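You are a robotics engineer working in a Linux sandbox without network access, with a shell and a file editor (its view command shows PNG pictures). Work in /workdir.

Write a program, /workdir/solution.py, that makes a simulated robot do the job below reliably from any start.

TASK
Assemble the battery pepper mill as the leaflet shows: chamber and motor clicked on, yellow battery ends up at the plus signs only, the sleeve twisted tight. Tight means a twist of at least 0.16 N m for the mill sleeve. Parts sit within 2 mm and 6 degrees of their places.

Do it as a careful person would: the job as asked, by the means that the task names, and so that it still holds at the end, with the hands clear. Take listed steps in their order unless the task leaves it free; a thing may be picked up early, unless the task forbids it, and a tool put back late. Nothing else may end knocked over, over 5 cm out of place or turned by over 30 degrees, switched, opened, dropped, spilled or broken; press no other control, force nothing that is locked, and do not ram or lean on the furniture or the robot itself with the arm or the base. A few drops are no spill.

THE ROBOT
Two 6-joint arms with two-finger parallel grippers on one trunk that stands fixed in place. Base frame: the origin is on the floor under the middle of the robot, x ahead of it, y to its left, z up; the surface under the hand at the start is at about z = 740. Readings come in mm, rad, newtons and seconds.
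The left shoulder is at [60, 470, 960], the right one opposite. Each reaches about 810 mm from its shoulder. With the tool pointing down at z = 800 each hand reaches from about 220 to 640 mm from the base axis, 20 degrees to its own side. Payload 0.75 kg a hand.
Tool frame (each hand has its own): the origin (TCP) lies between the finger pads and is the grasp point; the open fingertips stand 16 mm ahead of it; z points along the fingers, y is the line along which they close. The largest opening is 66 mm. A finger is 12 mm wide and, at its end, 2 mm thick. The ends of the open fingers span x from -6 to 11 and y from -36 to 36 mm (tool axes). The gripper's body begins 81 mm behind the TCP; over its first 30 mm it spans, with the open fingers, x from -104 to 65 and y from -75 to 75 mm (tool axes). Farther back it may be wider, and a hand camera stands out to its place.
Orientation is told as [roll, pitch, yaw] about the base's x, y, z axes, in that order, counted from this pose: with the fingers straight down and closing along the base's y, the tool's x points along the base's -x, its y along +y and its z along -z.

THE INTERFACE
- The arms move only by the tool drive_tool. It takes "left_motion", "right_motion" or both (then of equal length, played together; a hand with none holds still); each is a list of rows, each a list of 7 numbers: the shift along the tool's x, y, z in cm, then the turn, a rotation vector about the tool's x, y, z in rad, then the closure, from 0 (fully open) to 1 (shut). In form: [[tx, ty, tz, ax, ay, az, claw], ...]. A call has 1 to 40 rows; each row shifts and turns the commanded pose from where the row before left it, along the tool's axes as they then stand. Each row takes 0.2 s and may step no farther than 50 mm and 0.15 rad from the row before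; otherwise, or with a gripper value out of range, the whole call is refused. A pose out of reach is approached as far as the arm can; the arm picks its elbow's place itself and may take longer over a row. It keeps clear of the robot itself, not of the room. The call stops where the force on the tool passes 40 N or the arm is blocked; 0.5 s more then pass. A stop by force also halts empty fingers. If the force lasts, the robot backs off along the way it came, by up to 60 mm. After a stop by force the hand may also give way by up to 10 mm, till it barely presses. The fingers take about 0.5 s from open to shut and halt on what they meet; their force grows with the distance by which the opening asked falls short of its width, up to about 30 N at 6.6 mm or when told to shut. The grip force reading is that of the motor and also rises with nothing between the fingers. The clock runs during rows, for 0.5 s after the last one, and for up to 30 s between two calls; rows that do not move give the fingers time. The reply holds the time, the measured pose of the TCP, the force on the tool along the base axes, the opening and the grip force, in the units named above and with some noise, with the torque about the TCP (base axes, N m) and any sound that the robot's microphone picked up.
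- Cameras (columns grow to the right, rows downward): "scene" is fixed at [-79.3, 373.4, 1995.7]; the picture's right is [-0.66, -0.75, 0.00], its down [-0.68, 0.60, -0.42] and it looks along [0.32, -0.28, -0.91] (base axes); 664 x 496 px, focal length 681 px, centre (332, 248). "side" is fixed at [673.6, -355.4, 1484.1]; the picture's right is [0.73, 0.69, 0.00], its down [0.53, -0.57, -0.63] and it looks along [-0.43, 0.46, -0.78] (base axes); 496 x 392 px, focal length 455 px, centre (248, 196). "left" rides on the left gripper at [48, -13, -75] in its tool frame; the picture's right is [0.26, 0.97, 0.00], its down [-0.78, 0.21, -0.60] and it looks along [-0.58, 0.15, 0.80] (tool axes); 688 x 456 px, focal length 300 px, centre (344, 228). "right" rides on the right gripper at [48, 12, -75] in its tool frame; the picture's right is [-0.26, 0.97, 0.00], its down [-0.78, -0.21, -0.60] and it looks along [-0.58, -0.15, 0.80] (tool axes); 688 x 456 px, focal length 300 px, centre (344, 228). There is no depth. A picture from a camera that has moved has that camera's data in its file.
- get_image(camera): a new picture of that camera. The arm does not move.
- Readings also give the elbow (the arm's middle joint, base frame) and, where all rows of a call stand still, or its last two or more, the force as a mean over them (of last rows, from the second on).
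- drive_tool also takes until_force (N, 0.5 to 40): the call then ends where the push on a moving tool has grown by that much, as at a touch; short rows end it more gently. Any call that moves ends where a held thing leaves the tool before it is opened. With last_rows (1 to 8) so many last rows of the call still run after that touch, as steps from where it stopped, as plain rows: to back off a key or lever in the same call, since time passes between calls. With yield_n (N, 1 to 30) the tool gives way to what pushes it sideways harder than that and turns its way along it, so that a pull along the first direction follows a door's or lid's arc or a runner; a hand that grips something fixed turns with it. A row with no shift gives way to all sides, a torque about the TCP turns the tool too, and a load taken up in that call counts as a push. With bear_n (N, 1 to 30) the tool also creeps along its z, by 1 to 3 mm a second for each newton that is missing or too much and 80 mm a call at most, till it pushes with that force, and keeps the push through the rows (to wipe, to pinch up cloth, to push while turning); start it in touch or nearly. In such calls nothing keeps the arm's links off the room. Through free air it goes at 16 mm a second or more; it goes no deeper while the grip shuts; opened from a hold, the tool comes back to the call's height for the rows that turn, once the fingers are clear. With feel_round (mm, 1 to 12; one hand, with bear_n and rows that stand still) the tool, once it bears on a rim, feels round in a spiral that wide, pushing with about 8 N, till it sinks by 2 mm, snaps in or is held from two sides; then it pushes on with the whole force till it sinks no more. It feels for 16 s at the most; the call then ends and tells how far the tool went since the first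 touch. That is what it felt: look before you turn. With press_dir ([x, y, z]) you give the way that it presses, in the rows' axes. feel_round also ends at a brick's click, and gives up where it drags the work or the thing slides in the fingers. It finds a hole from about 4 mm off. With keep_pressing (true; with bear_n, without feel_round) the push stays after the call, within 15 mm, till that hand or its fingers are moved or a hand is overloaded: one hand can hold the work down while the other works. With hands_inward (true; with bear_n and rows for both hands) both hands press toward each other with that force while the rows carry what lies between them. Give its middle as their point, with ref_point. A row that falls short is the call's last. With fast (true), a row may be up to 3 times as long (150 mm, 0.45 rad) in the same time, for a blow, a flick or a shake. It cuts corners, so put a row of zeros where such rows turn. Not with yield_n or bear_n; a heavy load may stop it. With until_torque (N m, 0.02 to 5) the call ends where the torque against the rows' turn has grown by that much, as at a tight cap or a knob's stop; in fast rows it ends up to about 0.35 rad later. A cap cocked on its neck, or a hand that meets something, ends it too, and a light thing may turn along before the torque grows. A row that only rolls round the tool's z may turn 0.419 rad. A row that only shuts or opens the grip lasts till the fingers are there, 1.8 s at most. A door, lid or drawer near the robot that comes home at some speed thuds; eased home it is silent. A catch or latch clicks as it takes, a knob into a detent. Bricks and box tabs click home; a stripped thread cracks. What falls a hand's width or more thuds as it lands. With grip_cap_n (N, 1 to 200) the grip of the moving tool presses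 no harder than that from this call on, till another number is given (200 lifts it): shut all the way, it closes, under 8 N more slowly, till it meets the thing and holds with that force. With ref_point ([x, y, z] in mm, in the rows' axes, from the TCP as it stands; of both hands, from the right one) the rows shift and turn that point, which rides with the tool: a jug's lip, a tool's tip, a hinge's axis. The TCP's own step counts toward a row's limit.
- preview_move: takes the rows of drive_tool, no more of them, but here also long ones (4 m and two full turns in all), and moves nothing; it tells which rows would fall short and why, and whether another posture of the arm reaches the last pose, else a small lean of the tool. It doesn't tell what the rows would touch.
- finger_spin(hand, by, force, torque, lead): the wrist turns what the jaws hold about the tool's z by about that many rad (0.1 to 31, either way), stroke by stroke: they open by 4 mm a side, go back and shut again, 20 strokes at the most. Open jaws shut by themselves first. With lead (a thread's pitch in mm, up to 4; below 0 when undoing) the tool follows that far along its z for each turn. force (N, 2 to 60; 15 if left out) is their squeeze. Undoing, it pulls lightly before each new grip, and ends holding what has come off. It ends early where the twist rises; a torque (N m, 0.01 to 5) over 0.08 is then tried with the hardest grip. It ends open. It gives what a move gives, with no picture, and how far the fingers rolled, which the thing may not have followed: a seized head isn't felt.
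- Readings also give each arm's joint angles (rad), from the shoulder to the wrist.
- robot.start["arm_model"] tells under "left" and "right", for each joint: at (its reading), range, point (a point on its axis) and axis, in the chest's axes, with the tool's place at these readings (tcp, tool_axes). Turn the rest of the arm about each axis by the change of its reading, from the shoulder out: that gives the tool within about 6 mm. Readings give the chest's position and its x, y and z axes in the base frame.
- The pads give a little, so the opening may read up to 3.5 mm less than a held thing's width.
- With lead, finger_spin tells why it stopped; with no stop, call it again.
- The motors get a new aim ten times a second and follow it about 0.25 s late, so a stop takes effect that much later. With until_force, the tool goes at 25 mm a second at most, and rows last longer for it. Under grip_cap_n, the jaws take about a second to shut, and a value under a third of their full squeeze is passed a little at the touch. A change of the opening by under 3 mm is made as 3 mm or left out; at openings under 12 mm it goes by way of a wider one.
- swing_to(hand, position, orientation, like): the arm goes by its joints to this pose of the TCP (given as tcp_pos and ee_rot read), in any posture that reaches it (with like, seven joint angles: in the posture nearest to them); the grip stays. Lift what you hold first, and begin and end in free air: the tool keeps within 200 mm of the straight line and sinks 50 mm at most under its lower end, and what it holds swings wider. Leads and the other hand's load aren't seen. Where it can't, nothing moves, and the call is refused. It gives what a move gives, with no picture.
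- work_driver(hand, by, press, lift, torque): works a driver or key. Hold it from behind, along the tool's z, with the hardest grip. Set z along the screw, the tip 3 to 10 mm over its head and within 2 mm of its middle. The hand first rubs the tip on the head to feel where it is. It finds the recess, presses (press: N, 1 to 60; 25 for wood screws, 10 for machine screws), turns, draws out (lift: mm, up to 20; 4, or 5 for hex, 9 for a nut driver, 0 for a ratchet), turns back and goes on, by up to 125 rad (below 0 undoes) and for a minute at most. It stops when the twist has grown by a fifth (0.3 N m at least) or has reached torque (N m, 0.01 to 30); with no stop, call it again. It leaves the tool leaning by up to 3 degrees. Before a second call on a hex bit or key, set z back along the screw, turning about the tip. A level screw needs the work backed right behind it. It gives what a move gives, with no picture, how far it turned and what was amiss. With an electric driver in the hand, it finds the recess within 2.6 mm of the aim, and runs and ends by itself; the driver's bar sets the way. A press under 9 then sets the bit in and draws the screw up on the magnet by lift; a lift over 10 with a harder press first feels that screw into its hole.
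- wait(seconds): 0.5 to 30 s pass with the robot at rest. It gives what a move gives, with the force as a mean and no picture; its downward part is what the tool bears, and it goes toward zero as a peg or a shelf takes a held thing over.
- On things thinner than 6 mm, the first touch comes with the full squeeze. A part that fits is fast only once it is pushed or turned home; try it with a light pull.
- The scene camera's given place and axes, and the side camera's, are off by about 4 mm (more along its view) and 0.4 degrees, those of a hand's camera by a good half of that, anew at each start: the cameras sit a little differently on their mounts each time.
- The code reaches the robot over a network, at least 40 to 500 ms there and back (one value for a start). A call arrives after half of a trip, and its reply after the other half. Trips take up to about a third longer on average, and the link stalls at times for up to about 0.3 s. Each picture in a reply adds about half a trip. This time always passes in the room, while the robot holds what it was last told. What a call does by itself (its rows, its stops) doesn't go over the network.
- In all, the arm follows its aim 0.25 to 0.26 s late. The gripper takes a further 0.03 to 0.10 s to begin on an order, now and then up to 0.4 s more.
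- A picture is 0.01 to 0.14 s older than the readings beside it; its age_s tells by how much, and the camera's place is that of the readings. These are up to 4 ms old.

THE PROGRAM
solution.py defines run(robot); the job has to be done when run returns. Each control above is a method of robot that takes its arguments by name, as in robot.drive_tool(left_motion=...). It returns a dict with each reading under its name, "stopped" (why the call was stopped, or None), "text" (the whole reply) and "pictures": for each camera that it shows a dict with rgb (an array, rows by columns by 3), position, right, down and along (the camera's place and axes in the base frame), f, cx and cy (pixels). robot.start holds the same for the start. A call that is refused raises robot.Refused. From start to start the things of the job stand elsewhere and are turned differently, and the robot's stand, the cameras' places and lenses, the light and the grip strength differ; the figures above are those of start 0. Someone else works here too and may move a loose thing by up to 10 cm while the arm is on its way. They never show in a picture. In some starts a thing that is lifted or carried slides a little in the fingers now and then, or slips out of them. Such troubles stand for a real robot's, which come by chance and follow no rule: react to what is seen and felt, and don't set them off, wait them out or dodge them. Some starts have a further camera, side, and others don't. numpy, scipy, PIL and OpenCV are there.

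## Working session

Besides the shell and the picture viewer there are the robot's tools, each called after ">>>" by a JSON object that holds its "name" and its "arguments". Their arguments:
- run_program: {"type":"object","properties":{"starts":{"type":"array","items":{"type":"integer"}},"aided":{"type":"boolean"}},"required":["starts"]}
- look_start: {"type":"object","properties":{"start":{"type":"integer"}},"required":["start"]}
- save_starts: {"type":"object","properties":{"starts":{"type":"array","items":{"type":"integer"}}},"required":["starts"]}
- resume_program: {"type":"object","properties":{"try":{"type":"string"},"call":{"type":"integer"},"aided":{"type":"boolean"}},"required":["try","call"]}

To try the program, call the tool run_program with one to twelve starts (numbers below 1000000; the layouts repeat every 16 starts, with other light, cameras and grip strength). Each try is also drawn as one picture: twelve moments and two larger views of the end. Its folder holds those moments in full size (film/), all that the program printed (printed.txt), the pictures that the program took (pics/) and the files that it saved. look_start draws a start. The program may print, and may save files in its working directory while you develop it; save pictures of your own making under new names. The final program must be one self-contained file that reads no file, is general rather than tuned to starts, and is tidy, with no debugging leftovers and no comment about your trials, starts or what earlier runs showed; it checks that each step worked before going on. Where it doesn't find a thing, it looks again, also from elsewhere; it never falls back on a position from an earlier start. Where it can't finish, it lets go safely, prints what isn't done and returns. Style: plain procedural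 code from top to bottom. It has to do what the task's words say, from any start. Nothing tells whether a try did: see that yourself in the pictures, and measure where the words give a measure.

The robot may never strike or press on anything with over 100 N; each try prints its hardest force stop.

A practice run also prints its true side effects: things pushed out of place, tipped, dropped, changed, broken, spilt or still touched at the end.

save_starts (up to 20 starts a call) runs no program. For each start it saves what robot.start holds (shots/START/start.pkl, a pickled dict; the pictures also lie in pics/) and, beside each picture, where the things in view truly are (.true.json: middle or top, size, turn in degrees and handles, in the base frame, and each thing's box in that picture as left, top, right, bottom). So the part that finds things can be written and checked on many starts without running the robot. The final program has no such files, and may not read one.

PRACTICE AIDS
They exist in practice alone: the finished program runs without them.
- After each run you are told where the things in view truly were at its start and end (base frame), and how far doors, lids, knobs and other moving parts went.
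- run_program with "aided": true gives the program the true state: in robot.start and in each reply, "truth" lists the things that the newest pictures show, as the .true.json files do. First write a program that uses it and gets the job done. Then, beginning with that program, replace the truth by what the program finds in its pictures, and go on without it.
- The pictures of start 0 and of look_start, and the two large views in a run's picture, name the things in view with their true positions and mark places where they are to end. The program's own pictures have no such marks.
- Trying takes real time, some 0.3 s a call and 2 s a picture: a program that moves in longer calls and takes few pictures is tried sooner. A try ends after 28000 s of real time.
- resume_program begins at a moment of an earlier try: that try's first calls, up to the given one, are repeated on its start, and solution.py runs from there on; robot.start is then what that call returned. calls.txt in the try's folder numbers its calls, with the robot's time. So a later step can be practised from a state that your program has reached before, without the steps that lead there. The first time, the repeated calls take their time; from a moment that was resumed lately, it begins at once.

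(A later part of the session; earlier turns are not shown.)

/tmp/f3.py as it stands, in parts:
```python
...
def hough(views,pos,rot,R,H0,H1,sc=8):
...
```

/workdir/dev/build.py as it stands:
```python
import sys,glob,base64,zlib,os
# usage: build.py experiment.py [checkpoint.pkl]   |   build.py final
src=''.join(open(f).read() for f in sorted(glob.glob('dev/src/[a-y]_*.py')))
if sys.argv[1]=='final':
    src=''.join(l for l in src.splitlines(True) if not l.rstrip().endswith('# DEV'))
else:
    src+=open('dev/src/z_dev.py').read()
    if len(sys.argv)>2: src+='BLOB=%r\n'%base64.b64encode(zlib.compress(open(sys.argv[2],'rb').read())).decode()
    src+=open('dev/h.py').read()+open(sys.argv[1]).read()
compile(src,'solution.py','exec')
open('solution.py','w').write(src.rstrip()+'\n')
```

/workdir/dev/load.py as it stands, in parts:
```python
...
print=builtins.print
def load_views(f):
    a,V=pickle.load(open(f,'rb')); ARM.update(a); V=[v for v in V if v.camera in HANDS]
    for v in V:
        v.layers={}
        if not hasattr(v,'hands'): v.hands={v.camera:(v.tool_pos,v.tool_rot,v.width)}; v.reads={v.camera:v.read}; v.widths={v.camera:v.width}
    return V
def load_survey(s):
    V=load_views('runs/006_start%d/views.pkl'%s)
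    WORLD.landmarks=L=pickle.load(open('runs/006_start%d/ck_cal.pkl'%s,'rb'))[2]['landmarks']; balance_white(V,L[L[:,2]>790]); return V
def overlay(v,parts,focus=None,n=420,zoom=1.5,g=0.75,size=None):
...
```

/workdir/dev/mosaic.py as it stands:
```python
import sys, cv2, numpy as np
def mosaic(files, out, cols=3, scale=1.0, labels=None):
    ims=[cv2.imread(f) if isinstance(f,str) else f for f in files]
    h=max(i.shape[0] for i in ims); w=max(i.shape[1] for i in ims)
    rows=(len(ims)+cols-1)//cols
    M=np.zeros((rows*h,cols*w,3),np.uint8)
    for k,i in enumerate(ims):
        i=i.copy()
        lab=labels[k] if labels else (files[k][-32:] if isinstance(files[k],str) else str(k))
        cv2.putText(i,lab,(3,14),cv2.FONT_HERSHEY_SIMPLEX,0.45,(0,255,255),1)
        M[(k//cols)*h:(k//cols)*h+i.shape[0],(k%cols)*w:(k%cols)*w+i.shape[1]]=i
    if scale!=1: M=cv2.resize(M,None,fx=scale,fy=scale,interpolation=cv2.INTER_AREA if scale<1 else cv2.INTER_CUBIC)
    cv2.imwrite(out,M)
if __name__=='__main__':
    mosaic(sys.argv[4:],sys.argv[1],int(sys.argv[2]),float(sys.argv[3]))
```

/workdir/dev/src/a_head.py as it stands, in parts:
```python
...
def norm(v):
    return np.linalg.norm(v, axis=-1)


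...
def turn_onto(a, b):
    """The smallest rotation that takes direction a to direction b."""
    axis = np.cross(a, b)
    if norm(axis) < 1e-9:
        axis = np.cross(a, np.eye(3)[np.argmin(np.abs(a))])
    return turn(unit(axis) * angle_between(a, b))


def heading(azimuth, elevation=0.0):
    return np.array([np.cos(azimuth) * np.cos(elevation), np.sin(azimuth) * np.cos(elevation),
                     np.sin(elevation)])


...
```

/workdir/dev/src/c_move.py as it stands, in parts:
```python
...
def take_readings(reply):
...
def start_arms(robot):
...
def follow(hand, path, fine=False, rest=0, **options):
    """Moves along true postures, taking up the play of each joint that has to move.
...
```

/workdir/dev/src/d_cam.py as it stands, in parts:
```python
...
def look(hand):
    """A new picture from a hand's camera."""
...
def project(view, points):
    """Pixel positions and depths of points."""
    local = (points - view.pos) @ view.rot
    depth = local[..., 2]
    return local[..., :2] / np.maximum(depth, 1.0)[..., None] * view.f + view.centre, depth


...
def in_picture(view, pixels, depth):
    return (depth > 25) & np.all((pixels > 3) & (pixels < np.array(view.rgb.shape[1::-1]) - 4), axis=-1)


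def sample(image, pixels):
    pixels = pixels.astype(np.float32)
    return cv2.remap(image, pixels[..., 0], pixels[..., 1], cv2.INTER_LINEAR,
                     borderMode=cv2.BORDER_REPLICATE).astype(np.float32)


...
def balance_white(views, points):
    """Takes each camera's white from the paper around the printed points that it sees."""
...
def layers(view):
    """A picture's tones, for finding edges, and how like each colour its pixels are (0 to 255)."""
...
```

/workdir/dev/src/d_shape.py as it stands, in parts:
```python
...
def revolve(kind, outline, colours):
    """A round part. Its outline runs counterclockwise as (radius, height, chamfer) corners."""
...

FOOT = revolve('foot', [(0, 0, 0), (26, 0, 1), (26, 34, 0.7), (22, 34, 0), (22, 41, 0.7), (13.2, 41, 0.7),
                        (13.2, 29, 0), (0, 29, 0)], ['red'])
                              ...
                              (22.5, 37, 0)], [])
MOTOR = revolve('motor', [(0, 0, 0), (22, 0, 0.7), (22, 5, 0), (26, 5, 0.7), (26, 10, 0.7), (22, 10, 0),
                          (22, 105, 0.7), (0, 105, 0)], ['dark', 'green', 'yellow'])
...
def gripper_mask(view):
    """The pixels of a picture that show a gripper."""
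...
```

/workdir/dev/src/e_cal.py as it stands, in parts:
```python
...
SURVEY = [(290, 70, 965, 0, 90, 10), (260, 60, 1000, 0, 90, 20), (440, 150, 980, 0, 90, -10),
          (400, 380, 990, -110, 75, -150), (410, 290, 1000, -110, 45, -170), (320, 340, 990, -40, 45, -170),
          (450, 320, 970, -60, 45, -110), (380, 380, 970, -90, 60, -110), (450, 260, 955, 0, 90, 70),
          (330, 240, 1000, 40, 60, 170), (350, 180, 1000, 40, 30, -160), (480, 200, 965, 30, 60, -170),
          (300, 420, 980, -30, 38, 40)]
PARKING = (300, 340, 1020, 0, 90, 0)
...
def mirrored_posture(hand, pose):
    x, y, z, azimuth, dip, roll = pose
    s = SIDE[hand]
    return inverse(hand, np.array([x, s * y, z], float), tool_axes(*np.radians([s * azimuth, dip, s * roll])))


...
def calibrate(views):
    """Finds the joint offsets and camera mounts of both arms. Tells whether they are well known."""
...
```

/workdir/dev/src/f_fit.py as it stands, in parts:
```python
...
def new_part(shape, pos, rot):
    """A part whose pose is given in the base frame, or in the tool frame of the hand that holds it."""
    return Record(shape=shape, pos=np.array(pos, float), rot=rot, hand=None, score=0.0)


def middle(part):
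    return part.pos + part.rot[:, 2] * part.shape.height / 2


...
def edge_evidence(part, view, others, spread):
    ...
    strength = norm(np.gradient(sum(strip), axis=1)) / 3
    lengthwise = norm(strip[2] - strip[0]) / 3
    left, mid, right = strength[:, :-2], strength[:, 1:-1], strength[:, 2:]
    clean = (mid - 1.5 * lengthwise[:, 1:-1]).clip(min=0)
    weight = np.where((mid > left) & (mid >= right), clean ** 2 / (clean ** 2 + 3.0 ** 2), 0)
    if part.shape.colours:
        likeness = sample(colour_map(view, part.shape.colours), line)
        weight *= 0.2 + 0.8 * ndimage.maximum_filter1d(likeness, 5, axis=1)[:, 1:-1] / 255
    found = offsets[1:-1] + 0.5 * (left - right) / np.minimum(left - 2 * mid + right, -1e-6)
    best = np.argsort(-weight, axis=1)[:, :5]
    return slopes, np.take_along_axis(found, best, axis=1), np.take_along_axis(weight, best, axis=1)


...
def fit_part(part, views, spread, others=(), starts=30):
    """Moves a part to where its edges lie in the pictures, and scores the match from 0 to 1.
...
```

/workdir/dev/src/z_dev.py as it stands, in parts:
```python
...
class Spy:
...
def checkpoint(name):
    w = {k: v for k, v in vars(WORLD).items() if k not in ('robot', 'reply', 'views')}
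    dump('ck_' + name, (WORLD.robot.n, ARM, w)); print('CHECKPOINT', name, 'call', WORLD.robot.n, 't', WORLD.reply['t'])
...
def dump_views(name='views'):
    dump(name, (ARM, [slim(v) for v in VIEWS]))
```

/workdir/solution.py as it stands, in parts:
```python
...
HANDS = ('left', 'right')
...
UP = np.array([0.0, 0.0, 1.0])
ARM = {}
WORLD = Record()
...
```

View /workdir/dev/m1.png

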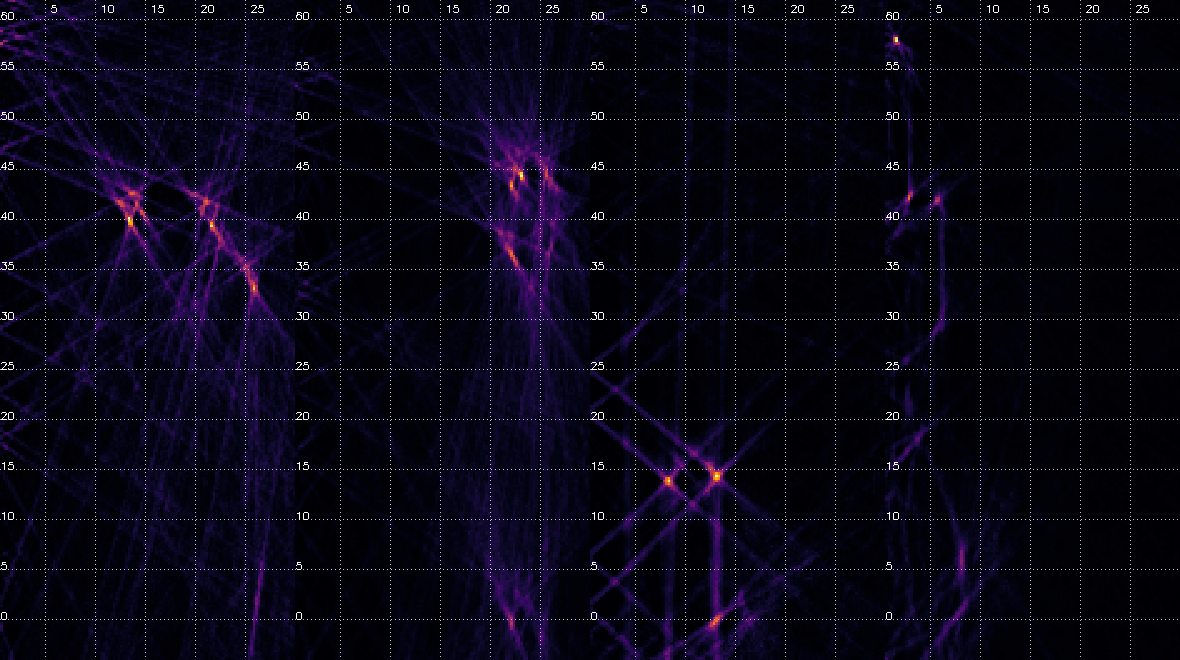

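```bash
cd /workdir; python3 - <<'E'
p='/workdir/dev/src/d_shape.py'; s=open(p).read()
a=s.index("FOOT = revolve"); b=s.index("MOTOR = revolve")
s=s[:a]+'''FOOT = revolve('foot', [(0, 0, 0), (26, 0, 1), (26, 33, 0), (21.7, 33, 0), (21.7, 41, 1.2), (13.3, 41, 1.2),
                        (13.3, 25, 0), (0, 25, 0)], ['red'])
RING = revolve('ring', [(8.3, 0, 0), (13, 0, 1.2), (13, 15.5, 1.2), (8.3, 15.5, 1.2)], ['pale'])
SHAFT = revolve('shaft', [(0, 0, 0), (8, 0, 1), (8, 7, 0), (3.8, 18, 0), (2.8, 18, 0), (2.8, 26, 0), (5.8, 29.5, 0),
                          (5.8, 42, 0), (2.7, 42, 0), (2.7, 58, 1.2), (0, 58, 0)], ['pale'])
CHAMBER = revolve('chamber', [(22, 0, 0), (25.5, 0, 0), (26, 37, 0), (26, 45, 0.7), (22, 45, 1.2),
                              (22, 37, 0)], [])
'''+s[b:]
open(p,'w').write(s)
p='/workdir/dev/src/f_fit.py'; s=open(p).read()
s=s.replace("found = offsets[1:-1] + 0.5 * (left - right) / np.minimum(left - 2 * mid + right, -1e-6)","found = offsets[1:-1] + np.clip(0.5 * (left - right) / np.minimum(left - 2 * mid + right, -1e-6), -1, 1)")
open(p,'w').write(s)
E
cat > /tmp/e1.py <<'E'
exec(open('dev/load.py').read())
ims=[]
for s in (0,7,12):
    V=load_survey(s); t=time.time()
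    ax=[np.arange(200,680,3.),np.arange(-420,520,3.),np.arange(741,800,4.)]
    G=np.stack(np.meshgrid(*ax,indexing='ij'),-1).astype(np.float32); F=G.reshape(-1,3)
    names=['red','green','yellow','pale','dark','board']; acc=np.zeros((len(F),6),np.float32); cnt=np.zeros(len(F))
    for v in V:
        L=np.stack([layers(v)[n] for n in names],-1); m=gripper_mask(v)
        px,d=project(v,F); i=np.flatnonzero(in_picture(v,px,d)); x,y=np.rint(px[i]).astype(int).T; k=m[y,x]==0
        acc[i[k]]+=L[y[k],x[k]]; cnt[i[k]]+=1
    E=(acc/(cnt[:,None]+0.5)).reshape(G.shape[:3]+(6,)); print(time.time()-t)
    M=E.max(2); a=np.stack([M[...,4],M[...,1],M[...,0]],-1); a[...,1]=np.maximum(a[...,1],M[...,2]); a[...,2]=np.maximum(a[...,2],M[...,2])
    b=np.repeat(E[:,:,1:12,3].max(2)[...,None],3,2)
    c=np.stack([cnt.reshape(G.shape[:3])[:,:,2]*10,E[:,:,2,5],E[:,:,2,5]],-1)
    ims+=[x.clip(0,255).astype(np.uint8)[::-1,::-1].copy() for x in (a,b,c)]
    L=WORLD.landmarks
    for p in L[L[:,2]>765]: cv2.circle(ims[-1],(int((517-p[1])/3),int((677-p[0])/3)),1,(0,0,255),-1)
mosaic(ims,'dev/m1.png',3,1.8)
E
python3 /tmp/e1.py
```

```text
2.1891093254089355
2.1716935634613037
2.0826938152313232
```

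View /workdir/dev/m1.png

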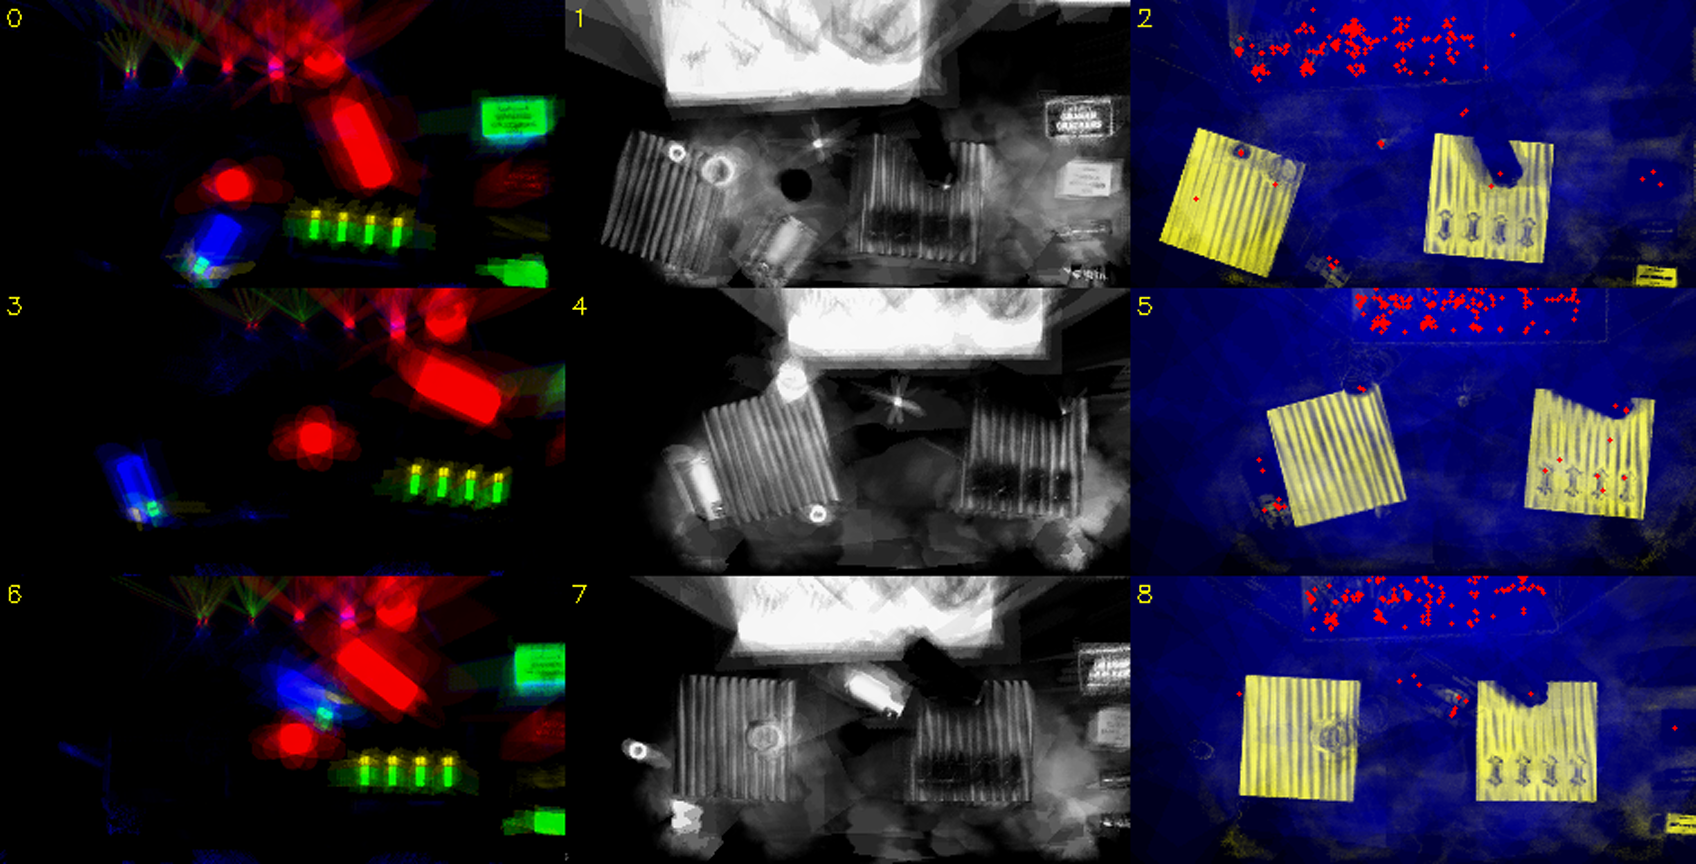

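```bash
cd /workdir
cat > dev/e3.py <<'E'
def run(robot):
    start_arms(Spy(robot))
    follow('right',[mirrored_posture('right',PARKING)])
    views=[]
    for hand in HANDS:
        for pose in SURVEY:
            q=mirrored_posture(hand,pose); follow(hand,[q],rest=1); views.append(look(hand))
        follow(hand,[mirrored_posture(hand,PARKING)])
    t=time.time(); print(calibrate(views),time.time()-t)
    for h in HANDS: print(h,np.degrees(ARM[h].offset),ARM[h].mount[:3],np.degrees(ARM[h].mount[3:]),ARM[h].white)
    dump_views()
    take_readings(WORLD.robot.wait(seconds=0.5)); checkpoint('cal')
E
python3 dev/build.py dev/e3.py
```

```text
(no output)
```

>>> {"name": "run_program", "arguments": {"starts": [17,18,19,20,21,8,10,11,13,14]}}

```text
start 17: the program ran to its end; ended at 100 s after 56 calls; force stops 0; side effects: none; picture: runs/009_start17/film.png
truly, at the start (base frame, mm): mill foot middle [472.0, 134.0, 760.0], turned -114.0 degrees; burr ring middle [582.0, 99.0, 748.0], turned 125.0 degrees; burr shaft middle [590.0, 236.0, 769.0], turned 79.0 degrees; battery middle [406.0, 25.0, 757.0], turned -95.0 degrees; battery middle [402.0, -21.0, 757.0], turned -95.0 degrees; battery middle [398.0, -67.0, 757.0], turned -95.0 degrees; battery middle [393.0, -113.0, 757.0], turned -95.0 degrees; pepper chamber middle [525.0, 427.0, 772.0], turned 1.0 degrees; motor unit middle [507.0, 246.0, 764.0], turned -103.0 degrees; mill sleeve middle [491.0, -4.0, 776.0], turned -36.0 degrees; grinder parts board middle [475.0, 385.0, 745.0], turned -94.0 degrees; battery parts board middle [450.0, -48.0, 749.0], turned -95.0 degrees; mint chocolate middle [320.0, -305.0, 748.0], turned -93.0 degrees; milk chocolate middle [395.0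, -305.0, 748.0], turned -87.0 degrees; marshmallow pack middle [480.0, -303.0, 752.0], turned -94.0 degrees; leaflet middle [753.0, 146.0, 873.0], turned -89.0 degrees
truly, at the end (base frame, mm): mill foot middle [472.0, 134.0, 760.0], turned -114.0 degrees; burr ring middle [582.0, 99.0, 748.0], turned 125.0 degrees; burr shaft middle [590.0, 236.0, 769.0], turned 79.0 degrees; battery middle [406.0, 25.0, 757.0], turned -95.0 degrees; battery middle [402.0, -21.0, 757.0], turned -95.0 degrees; battery middle [398.0, -67.0, 757.0], turned -95.0 degrees; battery middle [393.0, -113.0, 757.0], turned -95.0 degrees; pepper chamber middle [525.0, 427.0, 772.0], turned 1.0 degrees; motor unit middle [507.0, 246.0, 764.0], turned -103.0 degrees; mill sleeve middle [491.0, -4.0, 776.0], turned -36.0 degrees; mint chocolate middle [320.0, -305.0, 748.0], turned -93.0 degrees; brown pizza box left front ear middle [358.0, -402.0, 741.0], turned to -0.0 degrees (shut 90.0, open 0.0); milk chocolate middle [395.0, -305.0, 748.0], turned -87.0 degrees; brown pizza box inner wall middle [306.0, -505.0, 741.0], turned to 0.0 degrees (shut 90.0, open 0.0); brown pizza box wall top middle [333.0, -505.0, 741.0], turned to -0.0 degrees (shut 90.0, open 0.0); marshmallow pack middle [480.0, -303.0, 752.0], turned -94.0 degrees
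truly, parts that move: brown pizza box left front ear turns from 90 (shut) to 0 (open) degrees: -0 at the start, -0 to -0 on the way, -0 at the end; brown pizza box inner wall turns from 90 (shut) to 0 (open) degrees: 0 at the start, 0 to 0 on the way, 0 at the end; brown pizza box wall top turns from 90 (shut) to 0 (open) degrees: -0 at the start, -0 to -0 on the way, -0 at the end; brown pizza box left side turns from 90 (shut) to 0 (open) degrees: 0 at the start, 0 to 0 on the way, 0 at the end; brown pizza box front wall turns from 90 (shut) to 0 (open) degrees: -0 at the start, -0 to -0 on the way, -0 at the end

start 18: the program ran to its end; ended at 117 s after 56 calls; force stops 0; side effects: none; picture: runs/009_start18/film.png
truly, at the start (base frame, mm): mill foot middle [396.0, 43.0, 760.0], turned -82.0 degrees; burr ring middle [448.0, 393.0, 748.0], turned -153.0 degrees; burr shaft middle [358.0, 170.0, 779.0], turned -133.0 degrees; battery middle [358.0, -65.0, 757.0], turned -97.0 degrees; battery middle [353.0, -110.0, 757.0], turned -97.0 degrees; battery middle [347.0, -156.0, 757.0], turned -97.0 degrees; battery middle [341.0, -201.0, 757.0], turned -97.0 degrees; pepper chamber middle [462.0, 206.0, 772.0], turned -66.0 degrees; motor unit middle [349.0, 230.0, 774.0], turned 132.0 degrees; mill sleeve middle [469.0, -198.0, 776.0], turned 78.0 degrees; grinder parts board middle [390.0, 254.0, 745.0], turned -88.0 degrees; battery parts board middle [399.0, -139.0, 749.0], turned -97.0 degrees; leaflet middle [669.0, 91.0, 873.0], turned -91.0 degrees
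truly, at the end (base frame, mm): mill foot middle [396.0, 43.0, 760.0], turned -82.0 degrees; burr ring middle [448.0, 393.0, 748.0], turned -153.0 degrees; burr shaft middle [358.0, 170.0, 779.0], turned -133.0 degrees; battery middle [358.0, -65.0, 757.0], turned -97.0 degrees; battery middle [353.0, -110.0, 757.0], turned -97.0 degrees; battery middle [347.0, -156.0, 757.0], turned -97.0 degrees; battery middle [341.0, -201.0, 757.0], turned -97.0 degrees; pepper chamber middle [462.0, 206.0, 772.0], turned -66.0 degrees; motor unit middle [349.0, 230.0, 774.0], turned 132.0 degrees; mill sleeve middle [469.0, -198.0, 776.0], turned 78.0 degrees; mint chocolate middle [270.0, -405.0, 748.0], turned -93.0 degrees; milk chocolate middle [345.0, -405.0, 748.0], turned -87.0 degrees; grinder parts board middle [390.0, 254.0, 745.0], turned -88.0 degrees; marshmallow pack middle [430.0, -402.0, 752.0], turned -94.0 degrees; brown pizza box left front ear middle [309.0, -502.0, 741.0], turned to -0.0 degrees (shut 90.0, open 0.0); brown pizza box left side middle [418.0, -502.0, 741.0], turned to 0.0 degrees (shut 90.0, open 0.0)
truly, parts that move: brown pizza box left front ear turns from 90 (shut) to 0 (open) degrees: -0 at the start, -0 to -0 on the way, -0 at the end; brown pizza box left side turns from 90 (shut) to 0 (open) degrees: 0 at the start, 0 to 0 on the way, 0 at the end

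start 19: the program ran to its end; ended at 117 s after 56 calls; force stops 0; side effects: none; picture: runs/009_start19/film.png
truly, at the start (base frame, mm): mill foot middle [474.0, 198.0, 760.0], turned -92.0 degrees; burr ring middle [584.0, 92.0, 748.0], turned 116.0 degrees; burr shaft middle [315.0, 268.0, 769.0], turned -178.0 degrees; battery middle [405.0, 13.0, 757.0], turned -90.0 degrees; battery middle [405.0, -33.0, 757.0], turned -90.0 degrees; battery middle [405.0, -79.0, 757.0], turned -90.0 degrees; battery middle [405.0, -125.0, 757.0], turned -90.0 degrees; pepper chamber middle [514.0, 304.0, 772.0], turned 67.0 degrees; motor unit middle [602.0, 432.0, 764.0], turned -92.0 degrees; mill sleeve middle [567.0, -41.0, 773.0], turned -83.0 degrees; battery parts board middle [455.0, -55.0, 749.0], turned -90.0 degrees; grinder parts board middle [476.0, 398.0, 745.0], turned -93.0 degrees; mint chocolate middle [320.0, -305.0, 748.0], turned -93.0 degrees; milk chocolate middle [395.0, -305.0, 748.0], turned -87.0 degrees; marshmallow pack middle [480.0, -303.0, 752.0], turned -94.0 degrees; leaflet middle [715.0, 160.0, 873.0], turned -90.0 degrees
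truly, at the end (base frame, mm): mill foot middle [474.0, 198.0, 760.0], turned -92.0 degrees; burr ring middle [584.0, 92.0, 748.0], turned 116.0 degrees; burr shaft middle [315.0, 268.0, 769.0], turned -178.0 degrees; battery middle [405.0, 13.0, 757.0], turned -90.0 degrees; battery middle [405.0, -33.0, 757.0], turned -90.0 degrees; battery middle [405.0, -79.0, 757.0], turned -90.0 degrees; battery middle [405.0, -125.0, 757.0], turned -90.0 degrees; pepper chamber middle [514.0, 304.0, 772.0], turned 67.0 degrees; motor unit middle [602.0, 432.0, 764.0], turned -92.0 degrees; mill sleeve middle [567.0, -41.0, 773.0], turned -83.0 degrees; mint chocolate middle [320.0, -305.0, 748.0], turned -93.0 degrees; milk chocolate middle [395.0, -305.0, 748.0], turned -87.0 degrees; brown pizza box left front ear middle [358.0, -402.0, 741.0], turned to -0.0 degrees (shut 90.0, open 0.0); marshmallow pack middle [480.0, -303.0, 752.0], turned -94.0 degrees; brown pizza box inner wall middle [306.0, -505.0, 741.0], turned to 0.0 degrees (shut 90.0, open 0.0); brown pizza box wall top middle [333.0, -505.0, 741.0], turned to -0.0 degrees (shut 90.0, open 0.0)
truly, parts that move: brown pizza box left front ear turns from 90 (shut) to 0 (open) degrees: -0 at the start, -0 to -0 on the way, -0 at the end; brown pizza box left side turns from 90 (shut) to 0 (open) degrees: 0 at the start, 0 to 0 on the way, 0 at the end; brown pizza box front wall turns from 90 (shut) to 0 (open) degrees: -0 at the start, -0 to -0 on the way, -0 at the end; brown pizza box inner wall turns from 90 (shut) to 0 (open) degrees: 0 at the start, 0 to 0 on the way, 0 at the end; brown pizza box left back ear turns from 90 (shut) to 0 (open) degrees: 0 at the start, 0 to 0 on the way, 0 at the end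; brown pizza box wall top turns from 90 (shut) to 0 (open) degrees: -0 at the start, -0 to -0 on the way, -0 at the end

start 20: the program ran to its end; ended at 93 s after 56 calls; force stops 0; side effects: none; picture: runs/009_start20/film.png
truly, at the start (base frame, mm): mill foot middle [507.0, 113.0, 760.0], turned -80.0 degrees; burr ring middle [548.0, 344.0, 758.0], turned 60.0 degrees; burr shaft middle [604.0, 186.0, 769.0], turned -69.0 degrees; battery middle [455.0, -37.0, 757.0], turned -90.0 degrees; battery middle [455.0, -83.0, 757.0], turned -90.0 degrees; battery middle [455.0, -129.0, 757.0], turned -90.0 degrees; battery middle [455.0, -175.0, 757.0], turned -90.0 degrees; pepper chamber middle [493.0, 397.0, 772.0], turned -56.0 degrees; motor unit middle [358.0, 396.0, 770.0], turned 158.0 degrees; mill sleeve middle [597.0, -70.0, 776.0], turned -152.0 degrees; grinder parts board middle [490.0, 333.0, 745.0], turned -103.0 degrees; battery parts board middle [505.0, -105.0, 749.0], turned -90.0 degrees; leaflet middle [788.0, 106.0, 873.0], turned -95.0 degrees; mint chocolate middle [370.0, -355.0, 748.0], turned -93.0 degrees; milk chocolate middle [445.0, -355.0, 748.0], turned -87.0 degrees
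truly, at the end (base frame, mm): mill foot middle [507.0, 113.0, 760.0], turned -80.0 degrees; burr ring middle [548.0, 344.0, 758.0], turned 60.0 degrees; burr shaft middle [604.0, 186.0, 769.0], turned -69.0 degrees; battery middle [455.0, -37.0, 757.0], turned -90.0 degrees; battery middle [455.0, -83.0, 757.0], turned -90.0 degrees; battery middle [455.0, -129.0, 757.0], turned -90.0 degrees; battery middle [455.0, -175.0, 757.0], turned -90.0 degrees; pepper chamber middle [493.0, 397.0, 772.0], turned -56.0 degrees; motor unit middle [358.0, 396.0, 770.0], turned 158.0 degrees; mill sleeve middle [597.0, -70.0, 776.0], turned -152.0 degrees; mint chocolate middle [370.0, -355.0, 748.0], turned -93.0 degrees; milk chocolate middle [445.0, -355.0, 748.0], turned -87.0 degrees; brown pizza box left front ear middle [408.0, -452.0, 741.0], turned to -0.0 degrees (shut 90.0, open 0.0); grinder parts board middle [490.0, 333.0, 745.0], turned -103.0 degrees; marshmallow pack middle [530.0, -353.0, 752.0], turned -94.0 degrees; brown pizza box inner wall middle [356.0, -555.0, 741.0], turned to 0.0 degrees (shut 90.0, open 0.0)
truly, parts that move: brown pizza box left front ear turns from 90 (shut) to 0 (open) degrees: -0 at the start, -0 to -0 on the way, -0 at the end; brown pizza box inner wall turns from 90 (shut) to 0 (open) degrees: 0 at the start, 0 to 0 on the way, 0 at the end; brown pizza box wall top turns from 90 (shut) to 0 (open) degrees: -0 at the start, -0 to -0 on the way, -0 at the end; brown pizza box left side turns from 90 (shut) to 0 (open) degrees: 0 at the start, 0 to 0 on the way, 0 at the end; brown pizza box front wall turns from 90 (shut) to 0 (open) degrees: -0 at the start, -0 to -0 on the way, -0 at the end

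start 21: the program ran to its end; ended at 99 s after 56 calls; force stops 0; side effects: none; picture: runs/009_start21/film.png
truly, at the start (base frame, mm): mill foot middle [497.0, 46.0, 760.0], turned -96.0 degrees; burr ring middle [499.0, 119.0, 748.0], turned 58.0 degrees; burr shaft middle [543.0, 137.0, 769.0], turned -171.0 degrees; battery middle [405.0, -84.0, 757.0], turned -97.0 degrees; battery middle [399.0, -129.0, 757.0], turned -97.0 degrees; battery middle [394.0, -175.0, 757.0], turned -97.0 degrees; battery middle [388.0, -220.0, 757.0], turned -97.0 degrees; pepper chamber middle [562.0, 257.0, 769.0], turned -143.0 degrees; motor unit middle [367.0, 404.0, 764.0], turned 105.0 degrees; mill sleeve middle [528.0, -158.0, 776.0], turned -142.0 degrees; battery parts board middle [446.0, -158.0, 749.0], turned -97.0 degrees; grinder parts board middle [450.0, 266.0, 745.0], turned -92.0 degrees; mint chocolate middle [320.0, -405.0, 748.0], turned -93.0 degrees; milk chocolate middle [395.0, -405.0, 748.0], turned -87.0 degrees; marshmallow pack middle [480.0, -403.0, 752.0], turned -94.0 degrees
truly, at the end (base frame, mm): mill foot middle [497.0, 46.0, 760.0], turned -96.0 degrees; burr ring middle [499.0, 119.0, 748.0], turned 58.0 degrees; burr shaft middle [543.0, 137.0, 769.0], turned -171.0 degrees; battery middle [405.0, -84.0, 757.0], turned -97.0 degrees; battery middle [399.0, -129.0, 757.0], turned -97.0 degrees; battery middle [394.0, -175.0, 757.0], turned -97.0 degrees; battery middle [388.0, -220.0, 757.0], turned -97.0 degrees; pepper chamber middle [562.0, 257.0, 769.0], turned -143.0 degrees; motor unit middle [367.0, 404.0, 764.0], turned 105.0 degrees; mill sleeve middle [528.0, -158.0, 776.0], turned -142.0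 degrees; mint chocolate middle [320.0, -405.0, 748.0], turned -93.0 degrees; milk chocolate middle [395.0, -405.0, 748.0], turned -87.0 degrees; grinder parts board middle [450.0, 266.0, 745.0], turned -92.0 degrees; brown pizza box left front ear middle [358.0, -502.0, 741.0], turned to -0.0 degrees (shut 90.0, open 0.0); marshmallow pack middle [480.0, -403.0, 752.0], turned -94.0 degrees; battery parts board middle [446.0, -158.0, 749.0], turned -97.0 degrees
truly, parts that move: brown pizza box left front ear turns from 90 (shut) to 0 (open) degrees: -0 at the start, -0 to -0 on the way, -0 at the end; brown pizza box left side turns from 90 (shut) to 0 (open) degrees: 0 at the start, 0 to 0 on the way, 0 at the end; brown pizza box inner wall turns from 90 (shut) to 0 (open) degrees: 0 at the start, 0 to 0 on the way, 0 at the end

start 8: the program ran to its end; ended at 100 s after 56 calls; force stops 0; side effects: none; picture: runs/009_start8/film.png
truly, at the start (base frame, mm): mill foot middle [409.0, 75.0, 760.0], turned -82.0 degrees; burr ring middle [403.0, 252.0, 758.0], turned -153.0 degrees; burr shaft middle [262.0, 200.0, 769.0], turned -120.0 degrees; battery middle [356.0, -27.0, 757.0], turned -95.0 degrees; battery middle [352.0, -73.0, 757.0], turned -95.0 degrees; battery middle [347.0, -119.0, 757.0], turned -95.0 degrees; battery middle [343.0, -165.0, 757.0], turned -95.0 degrees; pepper chamber middle [522.0, 234.0, 767.0], turned 14.0 degrees; motor unit middle [510.0, 329.0, 770.0], turned 65.0 degrees; mill sleeve middle [490.0, -125.0, 776.0], turned 140.0 degrees; grinder parts board middle [398.0, 318.0, 745.0], turned -87.0 degrees; battery parts board middle [399.0, -100.0, 749.0], turned -95.0 degrees; leaflet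 middle [698.0, 130.0, 873.0], turned -87.0 degrees; milk chocolate middle [345.0, -355.0, 748.0], turned -87.0 degrees; marshmallow pack middle [430.0, -352.0, 752.0], turned -94.0 degrees; mint chocolate middle [270.0, -355.0, 748.0], turned -93.0 degrees
truly, at the end (base frame, mm): mill foot middle [409.0, 75.0, 760.0], turned -82.0 degrees; burr ring middle [403.0, 252.0, 758.0], turned -153.0 degrees; burr shaft middle [262.0, 200.0, 769.0], turned -120.0 degrees; battery middle [356.0, -27.0, 757.0], turned -95.0 degrees; battery middle [352.0, -73.0, 757.0], turned -95.0 degrees; battery middle [347.0, -119.0, 757.0], turned -95.0 degrees; battery middle [343.0, -165.0, 757.0], turned -95.0 degrees; pepper chamber middle [522.0, 234.0, 767.0], turned 14.0 degrees; motor unit middle [510.0, 329.0, 770.0], turned 65.0 degrees; mill sleeve middle [490.0, -125.0, 776.0], turned 140.0 degrees; mint chocolate middle [270.0, -355.0, 748.0], turned -93.0 degrees; milk chocolate middle [345.0, -355.0, 748.0], turned -87.0 degrees; grinder parts board middle [398.0, 318.0, 745.0], turned -87.0 degrees; marshmallow pack middle [430.0, -352.0, 752.0], turned -94.0 degrees; brown pizza box left front ear middle [309.0, -452.0, 741.0], turned to -0.0 degrees (shut 90.0, open 0.0); brown pizza box left side middle [418.0, -452.0, 741.0], turned to 0.0 degrees (shut 90.0, open 0.0)
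truly, parts that move: brown pizza box left front ear turns from 90 (shut) to 0 (open) degrees: -0 at the start, -0 to -0 on the way, -0 at the end; brown pizza box left side turns from 90 (shut) to 0 (open) degrees: 0 at the start, 0 to 0 on the way, 0 at the end; brown pizza box left back ear turns from 90 (shut) to 0 (open) degrees: 0 at the start, 0 to 0 on the way, 0 at the end; brown pizza box front wall turns from 90 (shut) to 0 (open) degrees: -0 at the start, -0 to -0 on the way, -0 at the end

start 10: the program ran to its end; ended at 91 s after 56 calls; force stops 0; side effects: none; picture: runs/009_start10/film.png
truly, at the start (base frame, mm): mill foot middle [380.0, 166.0, 760.0], turned -89.0 degrees; burr ring middle [292.0, 149.0, 748.0], turned 61.0 degrees; burr shaft middle [294.0, 228.0, 769.0], turned -64.0 degrees; battery middle [350.0, 34.0, 757.0], turned -119.0 degrees; battery middle [328.0, -6.0, 757.0], turned -119.0 degrees; battery middle [306.0, -47.0, 757.0], turned -119.0 degrees; battery middle [284.0, -87.0, 757.0], turned -119.0 degrees; pepper chamber middle [317.0, 309.0, 772.0], turned -118.0 degrees; motor unit middle [366.0, 434.0, 772.0], turned -40.0 degrees; mill sleeve middle [395.0, -54.0, 776.0], turned -165.0 degrees; battery parts board middle [361.0, -50.0, 749.0], turned -119.0 degrees; grinder parts board middle [339.0, 364.0, 745.0], turned -92.0 degrees; marshmallow pack middle [380.0, -302.0, 752.0], turned -94.0 degrees; milk chocolate middle [295.0, -305.0, 748.0], turned -87.0 degrees; cracker pack middle [480.0, -287.0, 751.0], turned -88.0 degrees; mint chocolate middle [220.0, -305.0, 748.0], turned -93.0 degrees
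truly, at the end (base frame, mm): mill foot middle [380.0, 166.0, 760.0], turned -89.0 degrees; burr ring middle [292.0, 149.0, 748.0], turned 61.0 degrees; burr shaft middle [294.0, 228.0, 769.0], turned -64.0 degrees; battery middle [350.0, 34.0, 757.0], turned -119.0 degrees; battery middle [328.0, -6.0, 757.0], turned -119.0 degrees; battery middle [306.0, -47.0, 757.0], turned -119.0 degrees; battery middle [284.0, -87.0, 757.0], turned -119.0 degrees; pepper chamber middle [317.0, 309.0, 772.0], turned -118.0 degrees; motor unit middle [366.0, 434.0, 772.0], turned -40.0 degrees; mill sleeve middle [395.0, -54.0, 776.0], turned -165.0 degrees; milk chocolate middle [295.0, -305.0, 748.0], turned -87.0 degrees; grinder parts board middle [339.0, 364.0, 745.0], turned -92.0 degrees; marshmallow pack middle [380.0, -302.0, 752.0], turned -94.0 degrees; mint chocolate middle [220.0, -305.0, 748.0], turned -93.0 degrees; brown pizza box left front ear middle [259.0, -402.0, 741.0], turned to -0.0 degrees (shut 90.0, open 0.0); brown pizza box left side middle [368.0, -402.0, 741.0], turned to 0.0 degrees (shut 90.0, open 0.0)
truly, parts that move: brown pizza box left front ear turns from 90 (shut) to 0 (open) degrees: -0 at the start, -0 to -0 on the way, -0 at the end; brown pizza box left side turns from 90 (shut) to 0 (open) degrees: 0 at the start, 0 to 0 on the way, 0 at the end; brown pizza box left back ear turns from 90 (shut) to 0 (open) degrees: 0 at the start, 0 to 0 on the way, 0 at the end; brown pizza box left lid wing turns from 90 (shut) to 0 (open) degrees: 0 at the start, 0 to 0 on the way, 0 at the end; brown pizza box front wall turns from 90 (shut) to 0 (open) degrees: -0 at the start, -0 to -0 on the way, -0 at the end; brown pizza box wall top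 turns from 90 (shut) to 0 (open) degrees: -0 at the start, -0 to -0 on the way, -0 at the end

start 11: the program ran to its end; ended at 107 s after 56 calls; force stops 0; side effects: none; picture: runs/009_start11/film.png
truly, at the start (base frame, mm): mill foot middle [447.0, 129.0, 760.0], turned -76.0 degrees; burr ring middle [293.0, 113.0, 748.0], turned -90.0 degrees; burr shaft middle [369.0, 182.0, 769.0], turned 65.0 degrees; battery middle [359.0, -37.0, 757.0], turned -94.0 degrees; battery middle [356.0, -83.0, 757.0], turned -94.0 degrees; battery middle [353.0, -129.0, 757.0], turned -94.0 degrees; battery middle [349.0, -175.0, 757.0], turned -94.0 degrees; pepper chamber middle [449.0, 303.0, 772.0], turned 0.0 degrees; motor unit middle [473.0, 429.0, 774.0], turned -162.0 degrees; mill sleeve middle [502.0, -153.0, 776.0], turned 159.0 degrees; battery parts board middle [404.0, -109.0, 749.0], turned -94.0 degrees; grinder parts board middle [417.0, 349.0, 745.0], turned -73.0 degrees; milk chocolate middle [345.0, -355.0, 748.0], turned -87.0 degrees; leaflet middle [701.0, 109.0, 873.0], turned -82.0 degrees; marshmallow pack middle [430.0, -352.0, 752.0], turned -94.0 degrees; mint chocolate middle [270.0, -355.0, 748.0], turned -93.0 degrees
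truly, at the end (base frame, mm): mill foot middle [447.0, 129.0, 760.0], turned -76.0 degrees; burr ring middle [293.0, 113.0, 748.0], turned -90.0 degrees; burr shaft middle [369.0, 182.0, 769.0], turned 65.0 degrees; battery middle [359.0, -37.0, 757.0], turned -94.0 degrees; battery middle [356.0, -83.0, 757.0], turned -94.0 degrees; battery middle [353.0, -129.0, 757.0], turned -94.0 degrees; battery middle [349.0, -175.0, 757.0], turned -94.0 degrees; pepper chamber middle [449.0, 303.0, 772.0], turned 0.0 degrees; motor unit middle [473.0, 429.0, 774.0], turned -162.0 degrees; mill sleeve middle [502.0, -153.0, 776.0], turned 159.0 degrees; mint chocolate middle [270.0, -355.0, 748.0], turned -93.0 degrees; milk chocolate middle [345.0, -355.0, 748.0], turned -87.0 degrees; grinder parts board middle [417.0, 349.0, 745.0], turned -73.0 degrees; marshmallow pack middle [430.0, -352.0, 752.0], turned -94.0 degrees; brown pizza box left front ear middle [309.0, -452.0, 741.0], turned to -0.0 degrees (shut 90.0, open 0.0); brown pizza box left side middle [418.0, -452.0, 741.0], turned to 0.0 degrees (shut 90.0, open 0.0)
truly, parts that move: brown pizza box left front ear turns from 90 (shut) to 0 (open) degrees: -0 at the start, -0 to -0 on the way, -0 at the end; brown pizza box left side turns from 90 (shut) to 0 (open) degrees: 0 at the start, 0 to 0 on the way, 0 at the end; brown pizza box left back ear turns from 90 (shut) to 0 (open) degrees: 0 at the start, 0 to 0 on the way, 0 at the end; brown pizza box wall top turns from 90 (shut) to 0 (open) degrees: -0 at the start, -0 to -0 on the way, -0 at the end

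start 13: the program ran to its end; ended at 86 s after 56 calls; force stops 0; side effects: none; picture: runs/009_start13/film.png
truly, at the start (base frame, mm): mill foot middle [482.0, 79.0, 760.0], turned -112.0 degrees; burr ring middle [418.0, 371.0, 753.0], turned -87.0 degrees; burr shaft middle [330.0, 218.0, 769.0], turned 104.0 degrees; battery middle [424.0, -78.0, 757.0], turned -100.0 degrees; battery middle [415.0, -123.0, 757.0], turned -100.0 degrees; battery middle [407.0, -168.0, 757.0], turned -100.0 degrees; battery middle [399.0, -214.0, 757.0], turned -100.0 degrees; pepper chamber middle [524.0, 208.0, 772.0], turned 100.0 degrees; motor unit middle [319.0, 127.0, 764.0], turned 138.0 degrees; mill sleeve middle [528.0, -138.0, 776.0], turned 120.0 degrees; battery parts board middle [460.0, -154.0, 749.0], turned -100.0 degrees; grinder parts board middle [443.0, 265.0, 745.0], turned -93.0 degrees; mint chocolate middle [320.0, -405.0, 748.0], turned -93.0 degrees; milk chocolate middle [395.0, -405.0, 748.0], turned -87.0 degrees; marshmallow pack middle [480.0, -402.0, 752.0], turned -94.0 degrees; leaflet middle [706.0, 62.0, 873.0], turned -91.0 degrees
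truly, at the end (base frame, mm): mill foot middle [482.0, 79.0, 760.0], turned -112.0 degrees; burr ring middle [418.0, 371.0, 753.0], turned -87.0 degrees; burr shaft middle [330.0, 218.0, 769.0], turned 104.0 degrees; battery middle [424.0, -78.0, 757.0], turned -100.0 degrees; battery middle [415.0, -123.0, 757.0], turned -100.0 degrees; battery middle [407.0, -168.0, 757.0], turned -100.0 degrees; battery middle [399.0, -214.0, 757.0], turned -100.0 degrees; pepper chamber middle [524.0, 208.0, 772.0], turned 100.0 degrees; motor unit middle [319.0, 127.0, 764.0], turned 138.0 degrees; mill sleeve middle [528.0, -138.0, 776.0], turned 120.0 degrees; mint chocolate middle [320.0, -405.0, 748.0], turned -93.0 degrees; milk chocolate middle [395.0, -405.0, 748.0], turned -87.0 degrees; grinder parts board middle [443.0, 265.0, 745.0], turned -93.0 degrees; brown pizza box left front ear middle [359.0, -502.0, 741.0], turned to -0.0 degrees (shut 90.0, open 0.0); marshmallow pack middle [480.0, -402.0, 752.0], turned -94.0 degrees; brown pizza box left side middle [468.0, -502.0, 741.0], turned to 0.0 degrees (shut 90.0, open 0.0)
truly, parts that move: brown pizza box left front ear turns from 90 (shut) to 0 (open) degrees: -0 at the start, -0 to -0 on the way, -0 at the end; brown pizza box left side turns from 90 (shut) to 0 (open) degrees: 0 at the start, 0 to 0 on the way, 0 at the end; brown pizza box inner wall turns from 90 (shut) to 0 (open) degrees: 0 at the start, 0 to 0 on the way, 0 at the end

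start 14: the program ran to its end; ended at 111 s after 56 calls; force stops 0; side effects: none; picture: runs/009_start14/film.png
truly, at the start (base frame, mm): mill foot middle [408.0, 88.0, 760.0], turned -70.0 degrees; burr ring middle [535.0, 301.0, 748.0], turned 40.0 degrees; burr shaft middle [498.0, 71.0, 769.0], turned -93.0 degrees; battery middle [373.0, -75.0, 757.0], turned -99.0 degrees; battery middle [366.0, -120.0, 757.0], turned -99.0 degrees; battery middle [358.0, -166.0, 757.0], turned -99.0 degrees; battery middle [351.0, -211.0, 757.0], turned -99.0 degrees; pepper chamber middle [463.0, 305.0, 772.0], turned 47.0 degrees; motor unit middle [329.0, 90.0, 764.0], turned 29.0 degrees; mill sleeve middle [441.0, -208.0, 776.0], turned -130.0 degrees; battery parts board middle [412.0, -151.0, 749.0], turned -99.0 degrees; grinder parts board middle [419.0, 295.0, 745.0], turned -83.0 degrees; milk chocolate middle [345.0, -405.0, 748.0], turned -87.0 degrees; mint chocolate middle [270.0, -405.0, 748.0], turned -93.0 degrees; marshmallow pack middle [430.0, -403.0, 752.0], turned -94.0 degrees; leaflet middle [701.0, 29.0, 873.0], turned -96.0 degrees
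truly, at the end (base frame, mm): mill foot middle [408.0, 88.0, 760.0], turned -70.0 degrees; burr ring middle [535.0, 301.0, 748.0], turned 40.0 degrees; burr shaft middle [498.0, 71.0, 769.0], turned -93.0 degrees; battery middle [373.0, -75.0, 757.0], turned -99.0 degrees; battery middle [366.0, -120.0, 757.0], turned -99.0 degrees; battery middle [358.0, -166.0, 757.0], turned -99.0 degrees; battery middle [351.0, -211.0, 757.0], turned -99.0 degrees; pepper chamber middle [463.0, 305.0, 772.0], turned 47.0 degrees; motor unit middle [329.0, 90.0, 764.0], turned 29.0 degrees; mill sleeve middle [441.0, -208.0, 776.0], turned -130.0 degrees; mint chocolate middle [270.0, -405.0, 748.0], turned -93.0 degrees; milk chocolate middle [345.0, -405.0, 748.0], turned -87.0 degrees; grinder parts board middle [419.0, 295.0, 745.0], turned -83.0 degrees; marshmallow pack middle [430.0, -403.0, 752.0], turned -94.0 degrees; brown pizza box left front ear middle [308.0, -502.0, 741.0], turned to -0.0 degrees (shut 90.0, open 0.0); brown pizza box left side middle [418.0, -502.0, 741.0], turned to 0.0 degrees (shut 90.0, open 0.0)
truly, parts that move: brown pizza box left front ear turns from 90 (shut) to 0 (open) degrees: -0 at the start, -0 to -0 on the way, -0 at the end; brown pizza box left side turns from 90 (shut) to 0 (open) degrees: 0 at the start, 0 to 0 on the way, 0 at the end
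```

```bash
cd /workdir; cat >> dev/load.py <<'E'
RUNS={int(f.split('start')[-1])%16:f for f in glob.glob('runs/006_start*')+glob.glob('runs/009_start*')}
def load_survey(s):
    V=load_views(RUNS[s]+'/views.pkl')
    WORLD.landmarks=L=pickle.load(open(RUNS[s]+'/ck_cal.pkl','rb'))[2]['landmarks']; balance_white(V,L[L[:,2]>790])
    for v in V: v.hands={v.camera:v.hands[v.camera]}
    return V
def truth(s):
    out={}
    for f in glob.glob('shots/%d/pics/*.true.json'%s):
        d=json.load(open(f)); d=d if isinstance(d,list) else d.get('things',d)
        for t in d:
            k=[k for k in ('foot','ring','shaft','chamber','motor','sleeve','leaflet') if k in t['name']] or (['battery'] if t['name']=='battery' else [])
            m=t.get('middle',t.get('top'))
            if k and all(norm(np.array(m)-x)>2 for x in out.get(k[0],[])): out.setdefault(k[0],[]).append(np.array(m,float))
    return out
E
grep -h -A0 -E "^(True|False)" runs/009_start*/log.txt | tr '\n' ' '; cat > /tmp/f4.py <<'E'
__name__='x'
exec(open('/tmp/f3.py').read())
print(truth(0))
ims=[]
B=new_part(BATTERY,np.array([301,-51,757])-24.5*heading(-0.087),turn_onto(UP,heading(-0.087)))
fit_part(B,[V[i] for i in (29,30,31)]+S,[2,2,1,.03,.03,.05]); print(middle(B),B.rot[:,2],B.score)
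ims+=[overlay(V[i],[B]) for i in (29,30,31)]
ims.append(hough([V[i] for i in (29,30,31)],B.pos,B.rot,15,-4,56,7))
# ortho view of posts
a=B.rot[:,2]; b=np.cross(UP,a)
for z in (759,750):
  u,w=np.meshgrid(np.arange(-35,35,1/6),np.arange(-35,35,1/6)); P=middle(B)*[1,1,0]+u[...,None]*a+w[...,None]*b+[0,0,z]
  im=np.mean([sample(V[i].rgb,project(V[i],P)[0]) for i in (29,30)],0)[...,::-1].astype(np.uint8).copy(); im[::30,::3]=0; im[::3,::30]=0; ims.append(im)
mosaic(ims,'dev/m1.png',3,1)
E
python3 /tmp/f4.py
```

```text
True 63.723613023757935 -- True 56.5896999835968 -- True 54.97492074966431 -- True 83.27507090568542 -- True 48.51588797569275 -- True 65.62192726135254 -- True 49.233479499816895 -- True 36.08835983276367 -- True 65.01857805252075 -- True 59.138423681259155 Traceback (most recent call last):
  File "/tmp/f4.py", line 3, in <module>
    print(truth(0))
          ~~~~~^^^
  File "<string>", line 41, in truth
  File "<string>", line 41, in <genexpr>
TypeError: unsupported operand type(s) for -: 'NoneType' and 'float'
```

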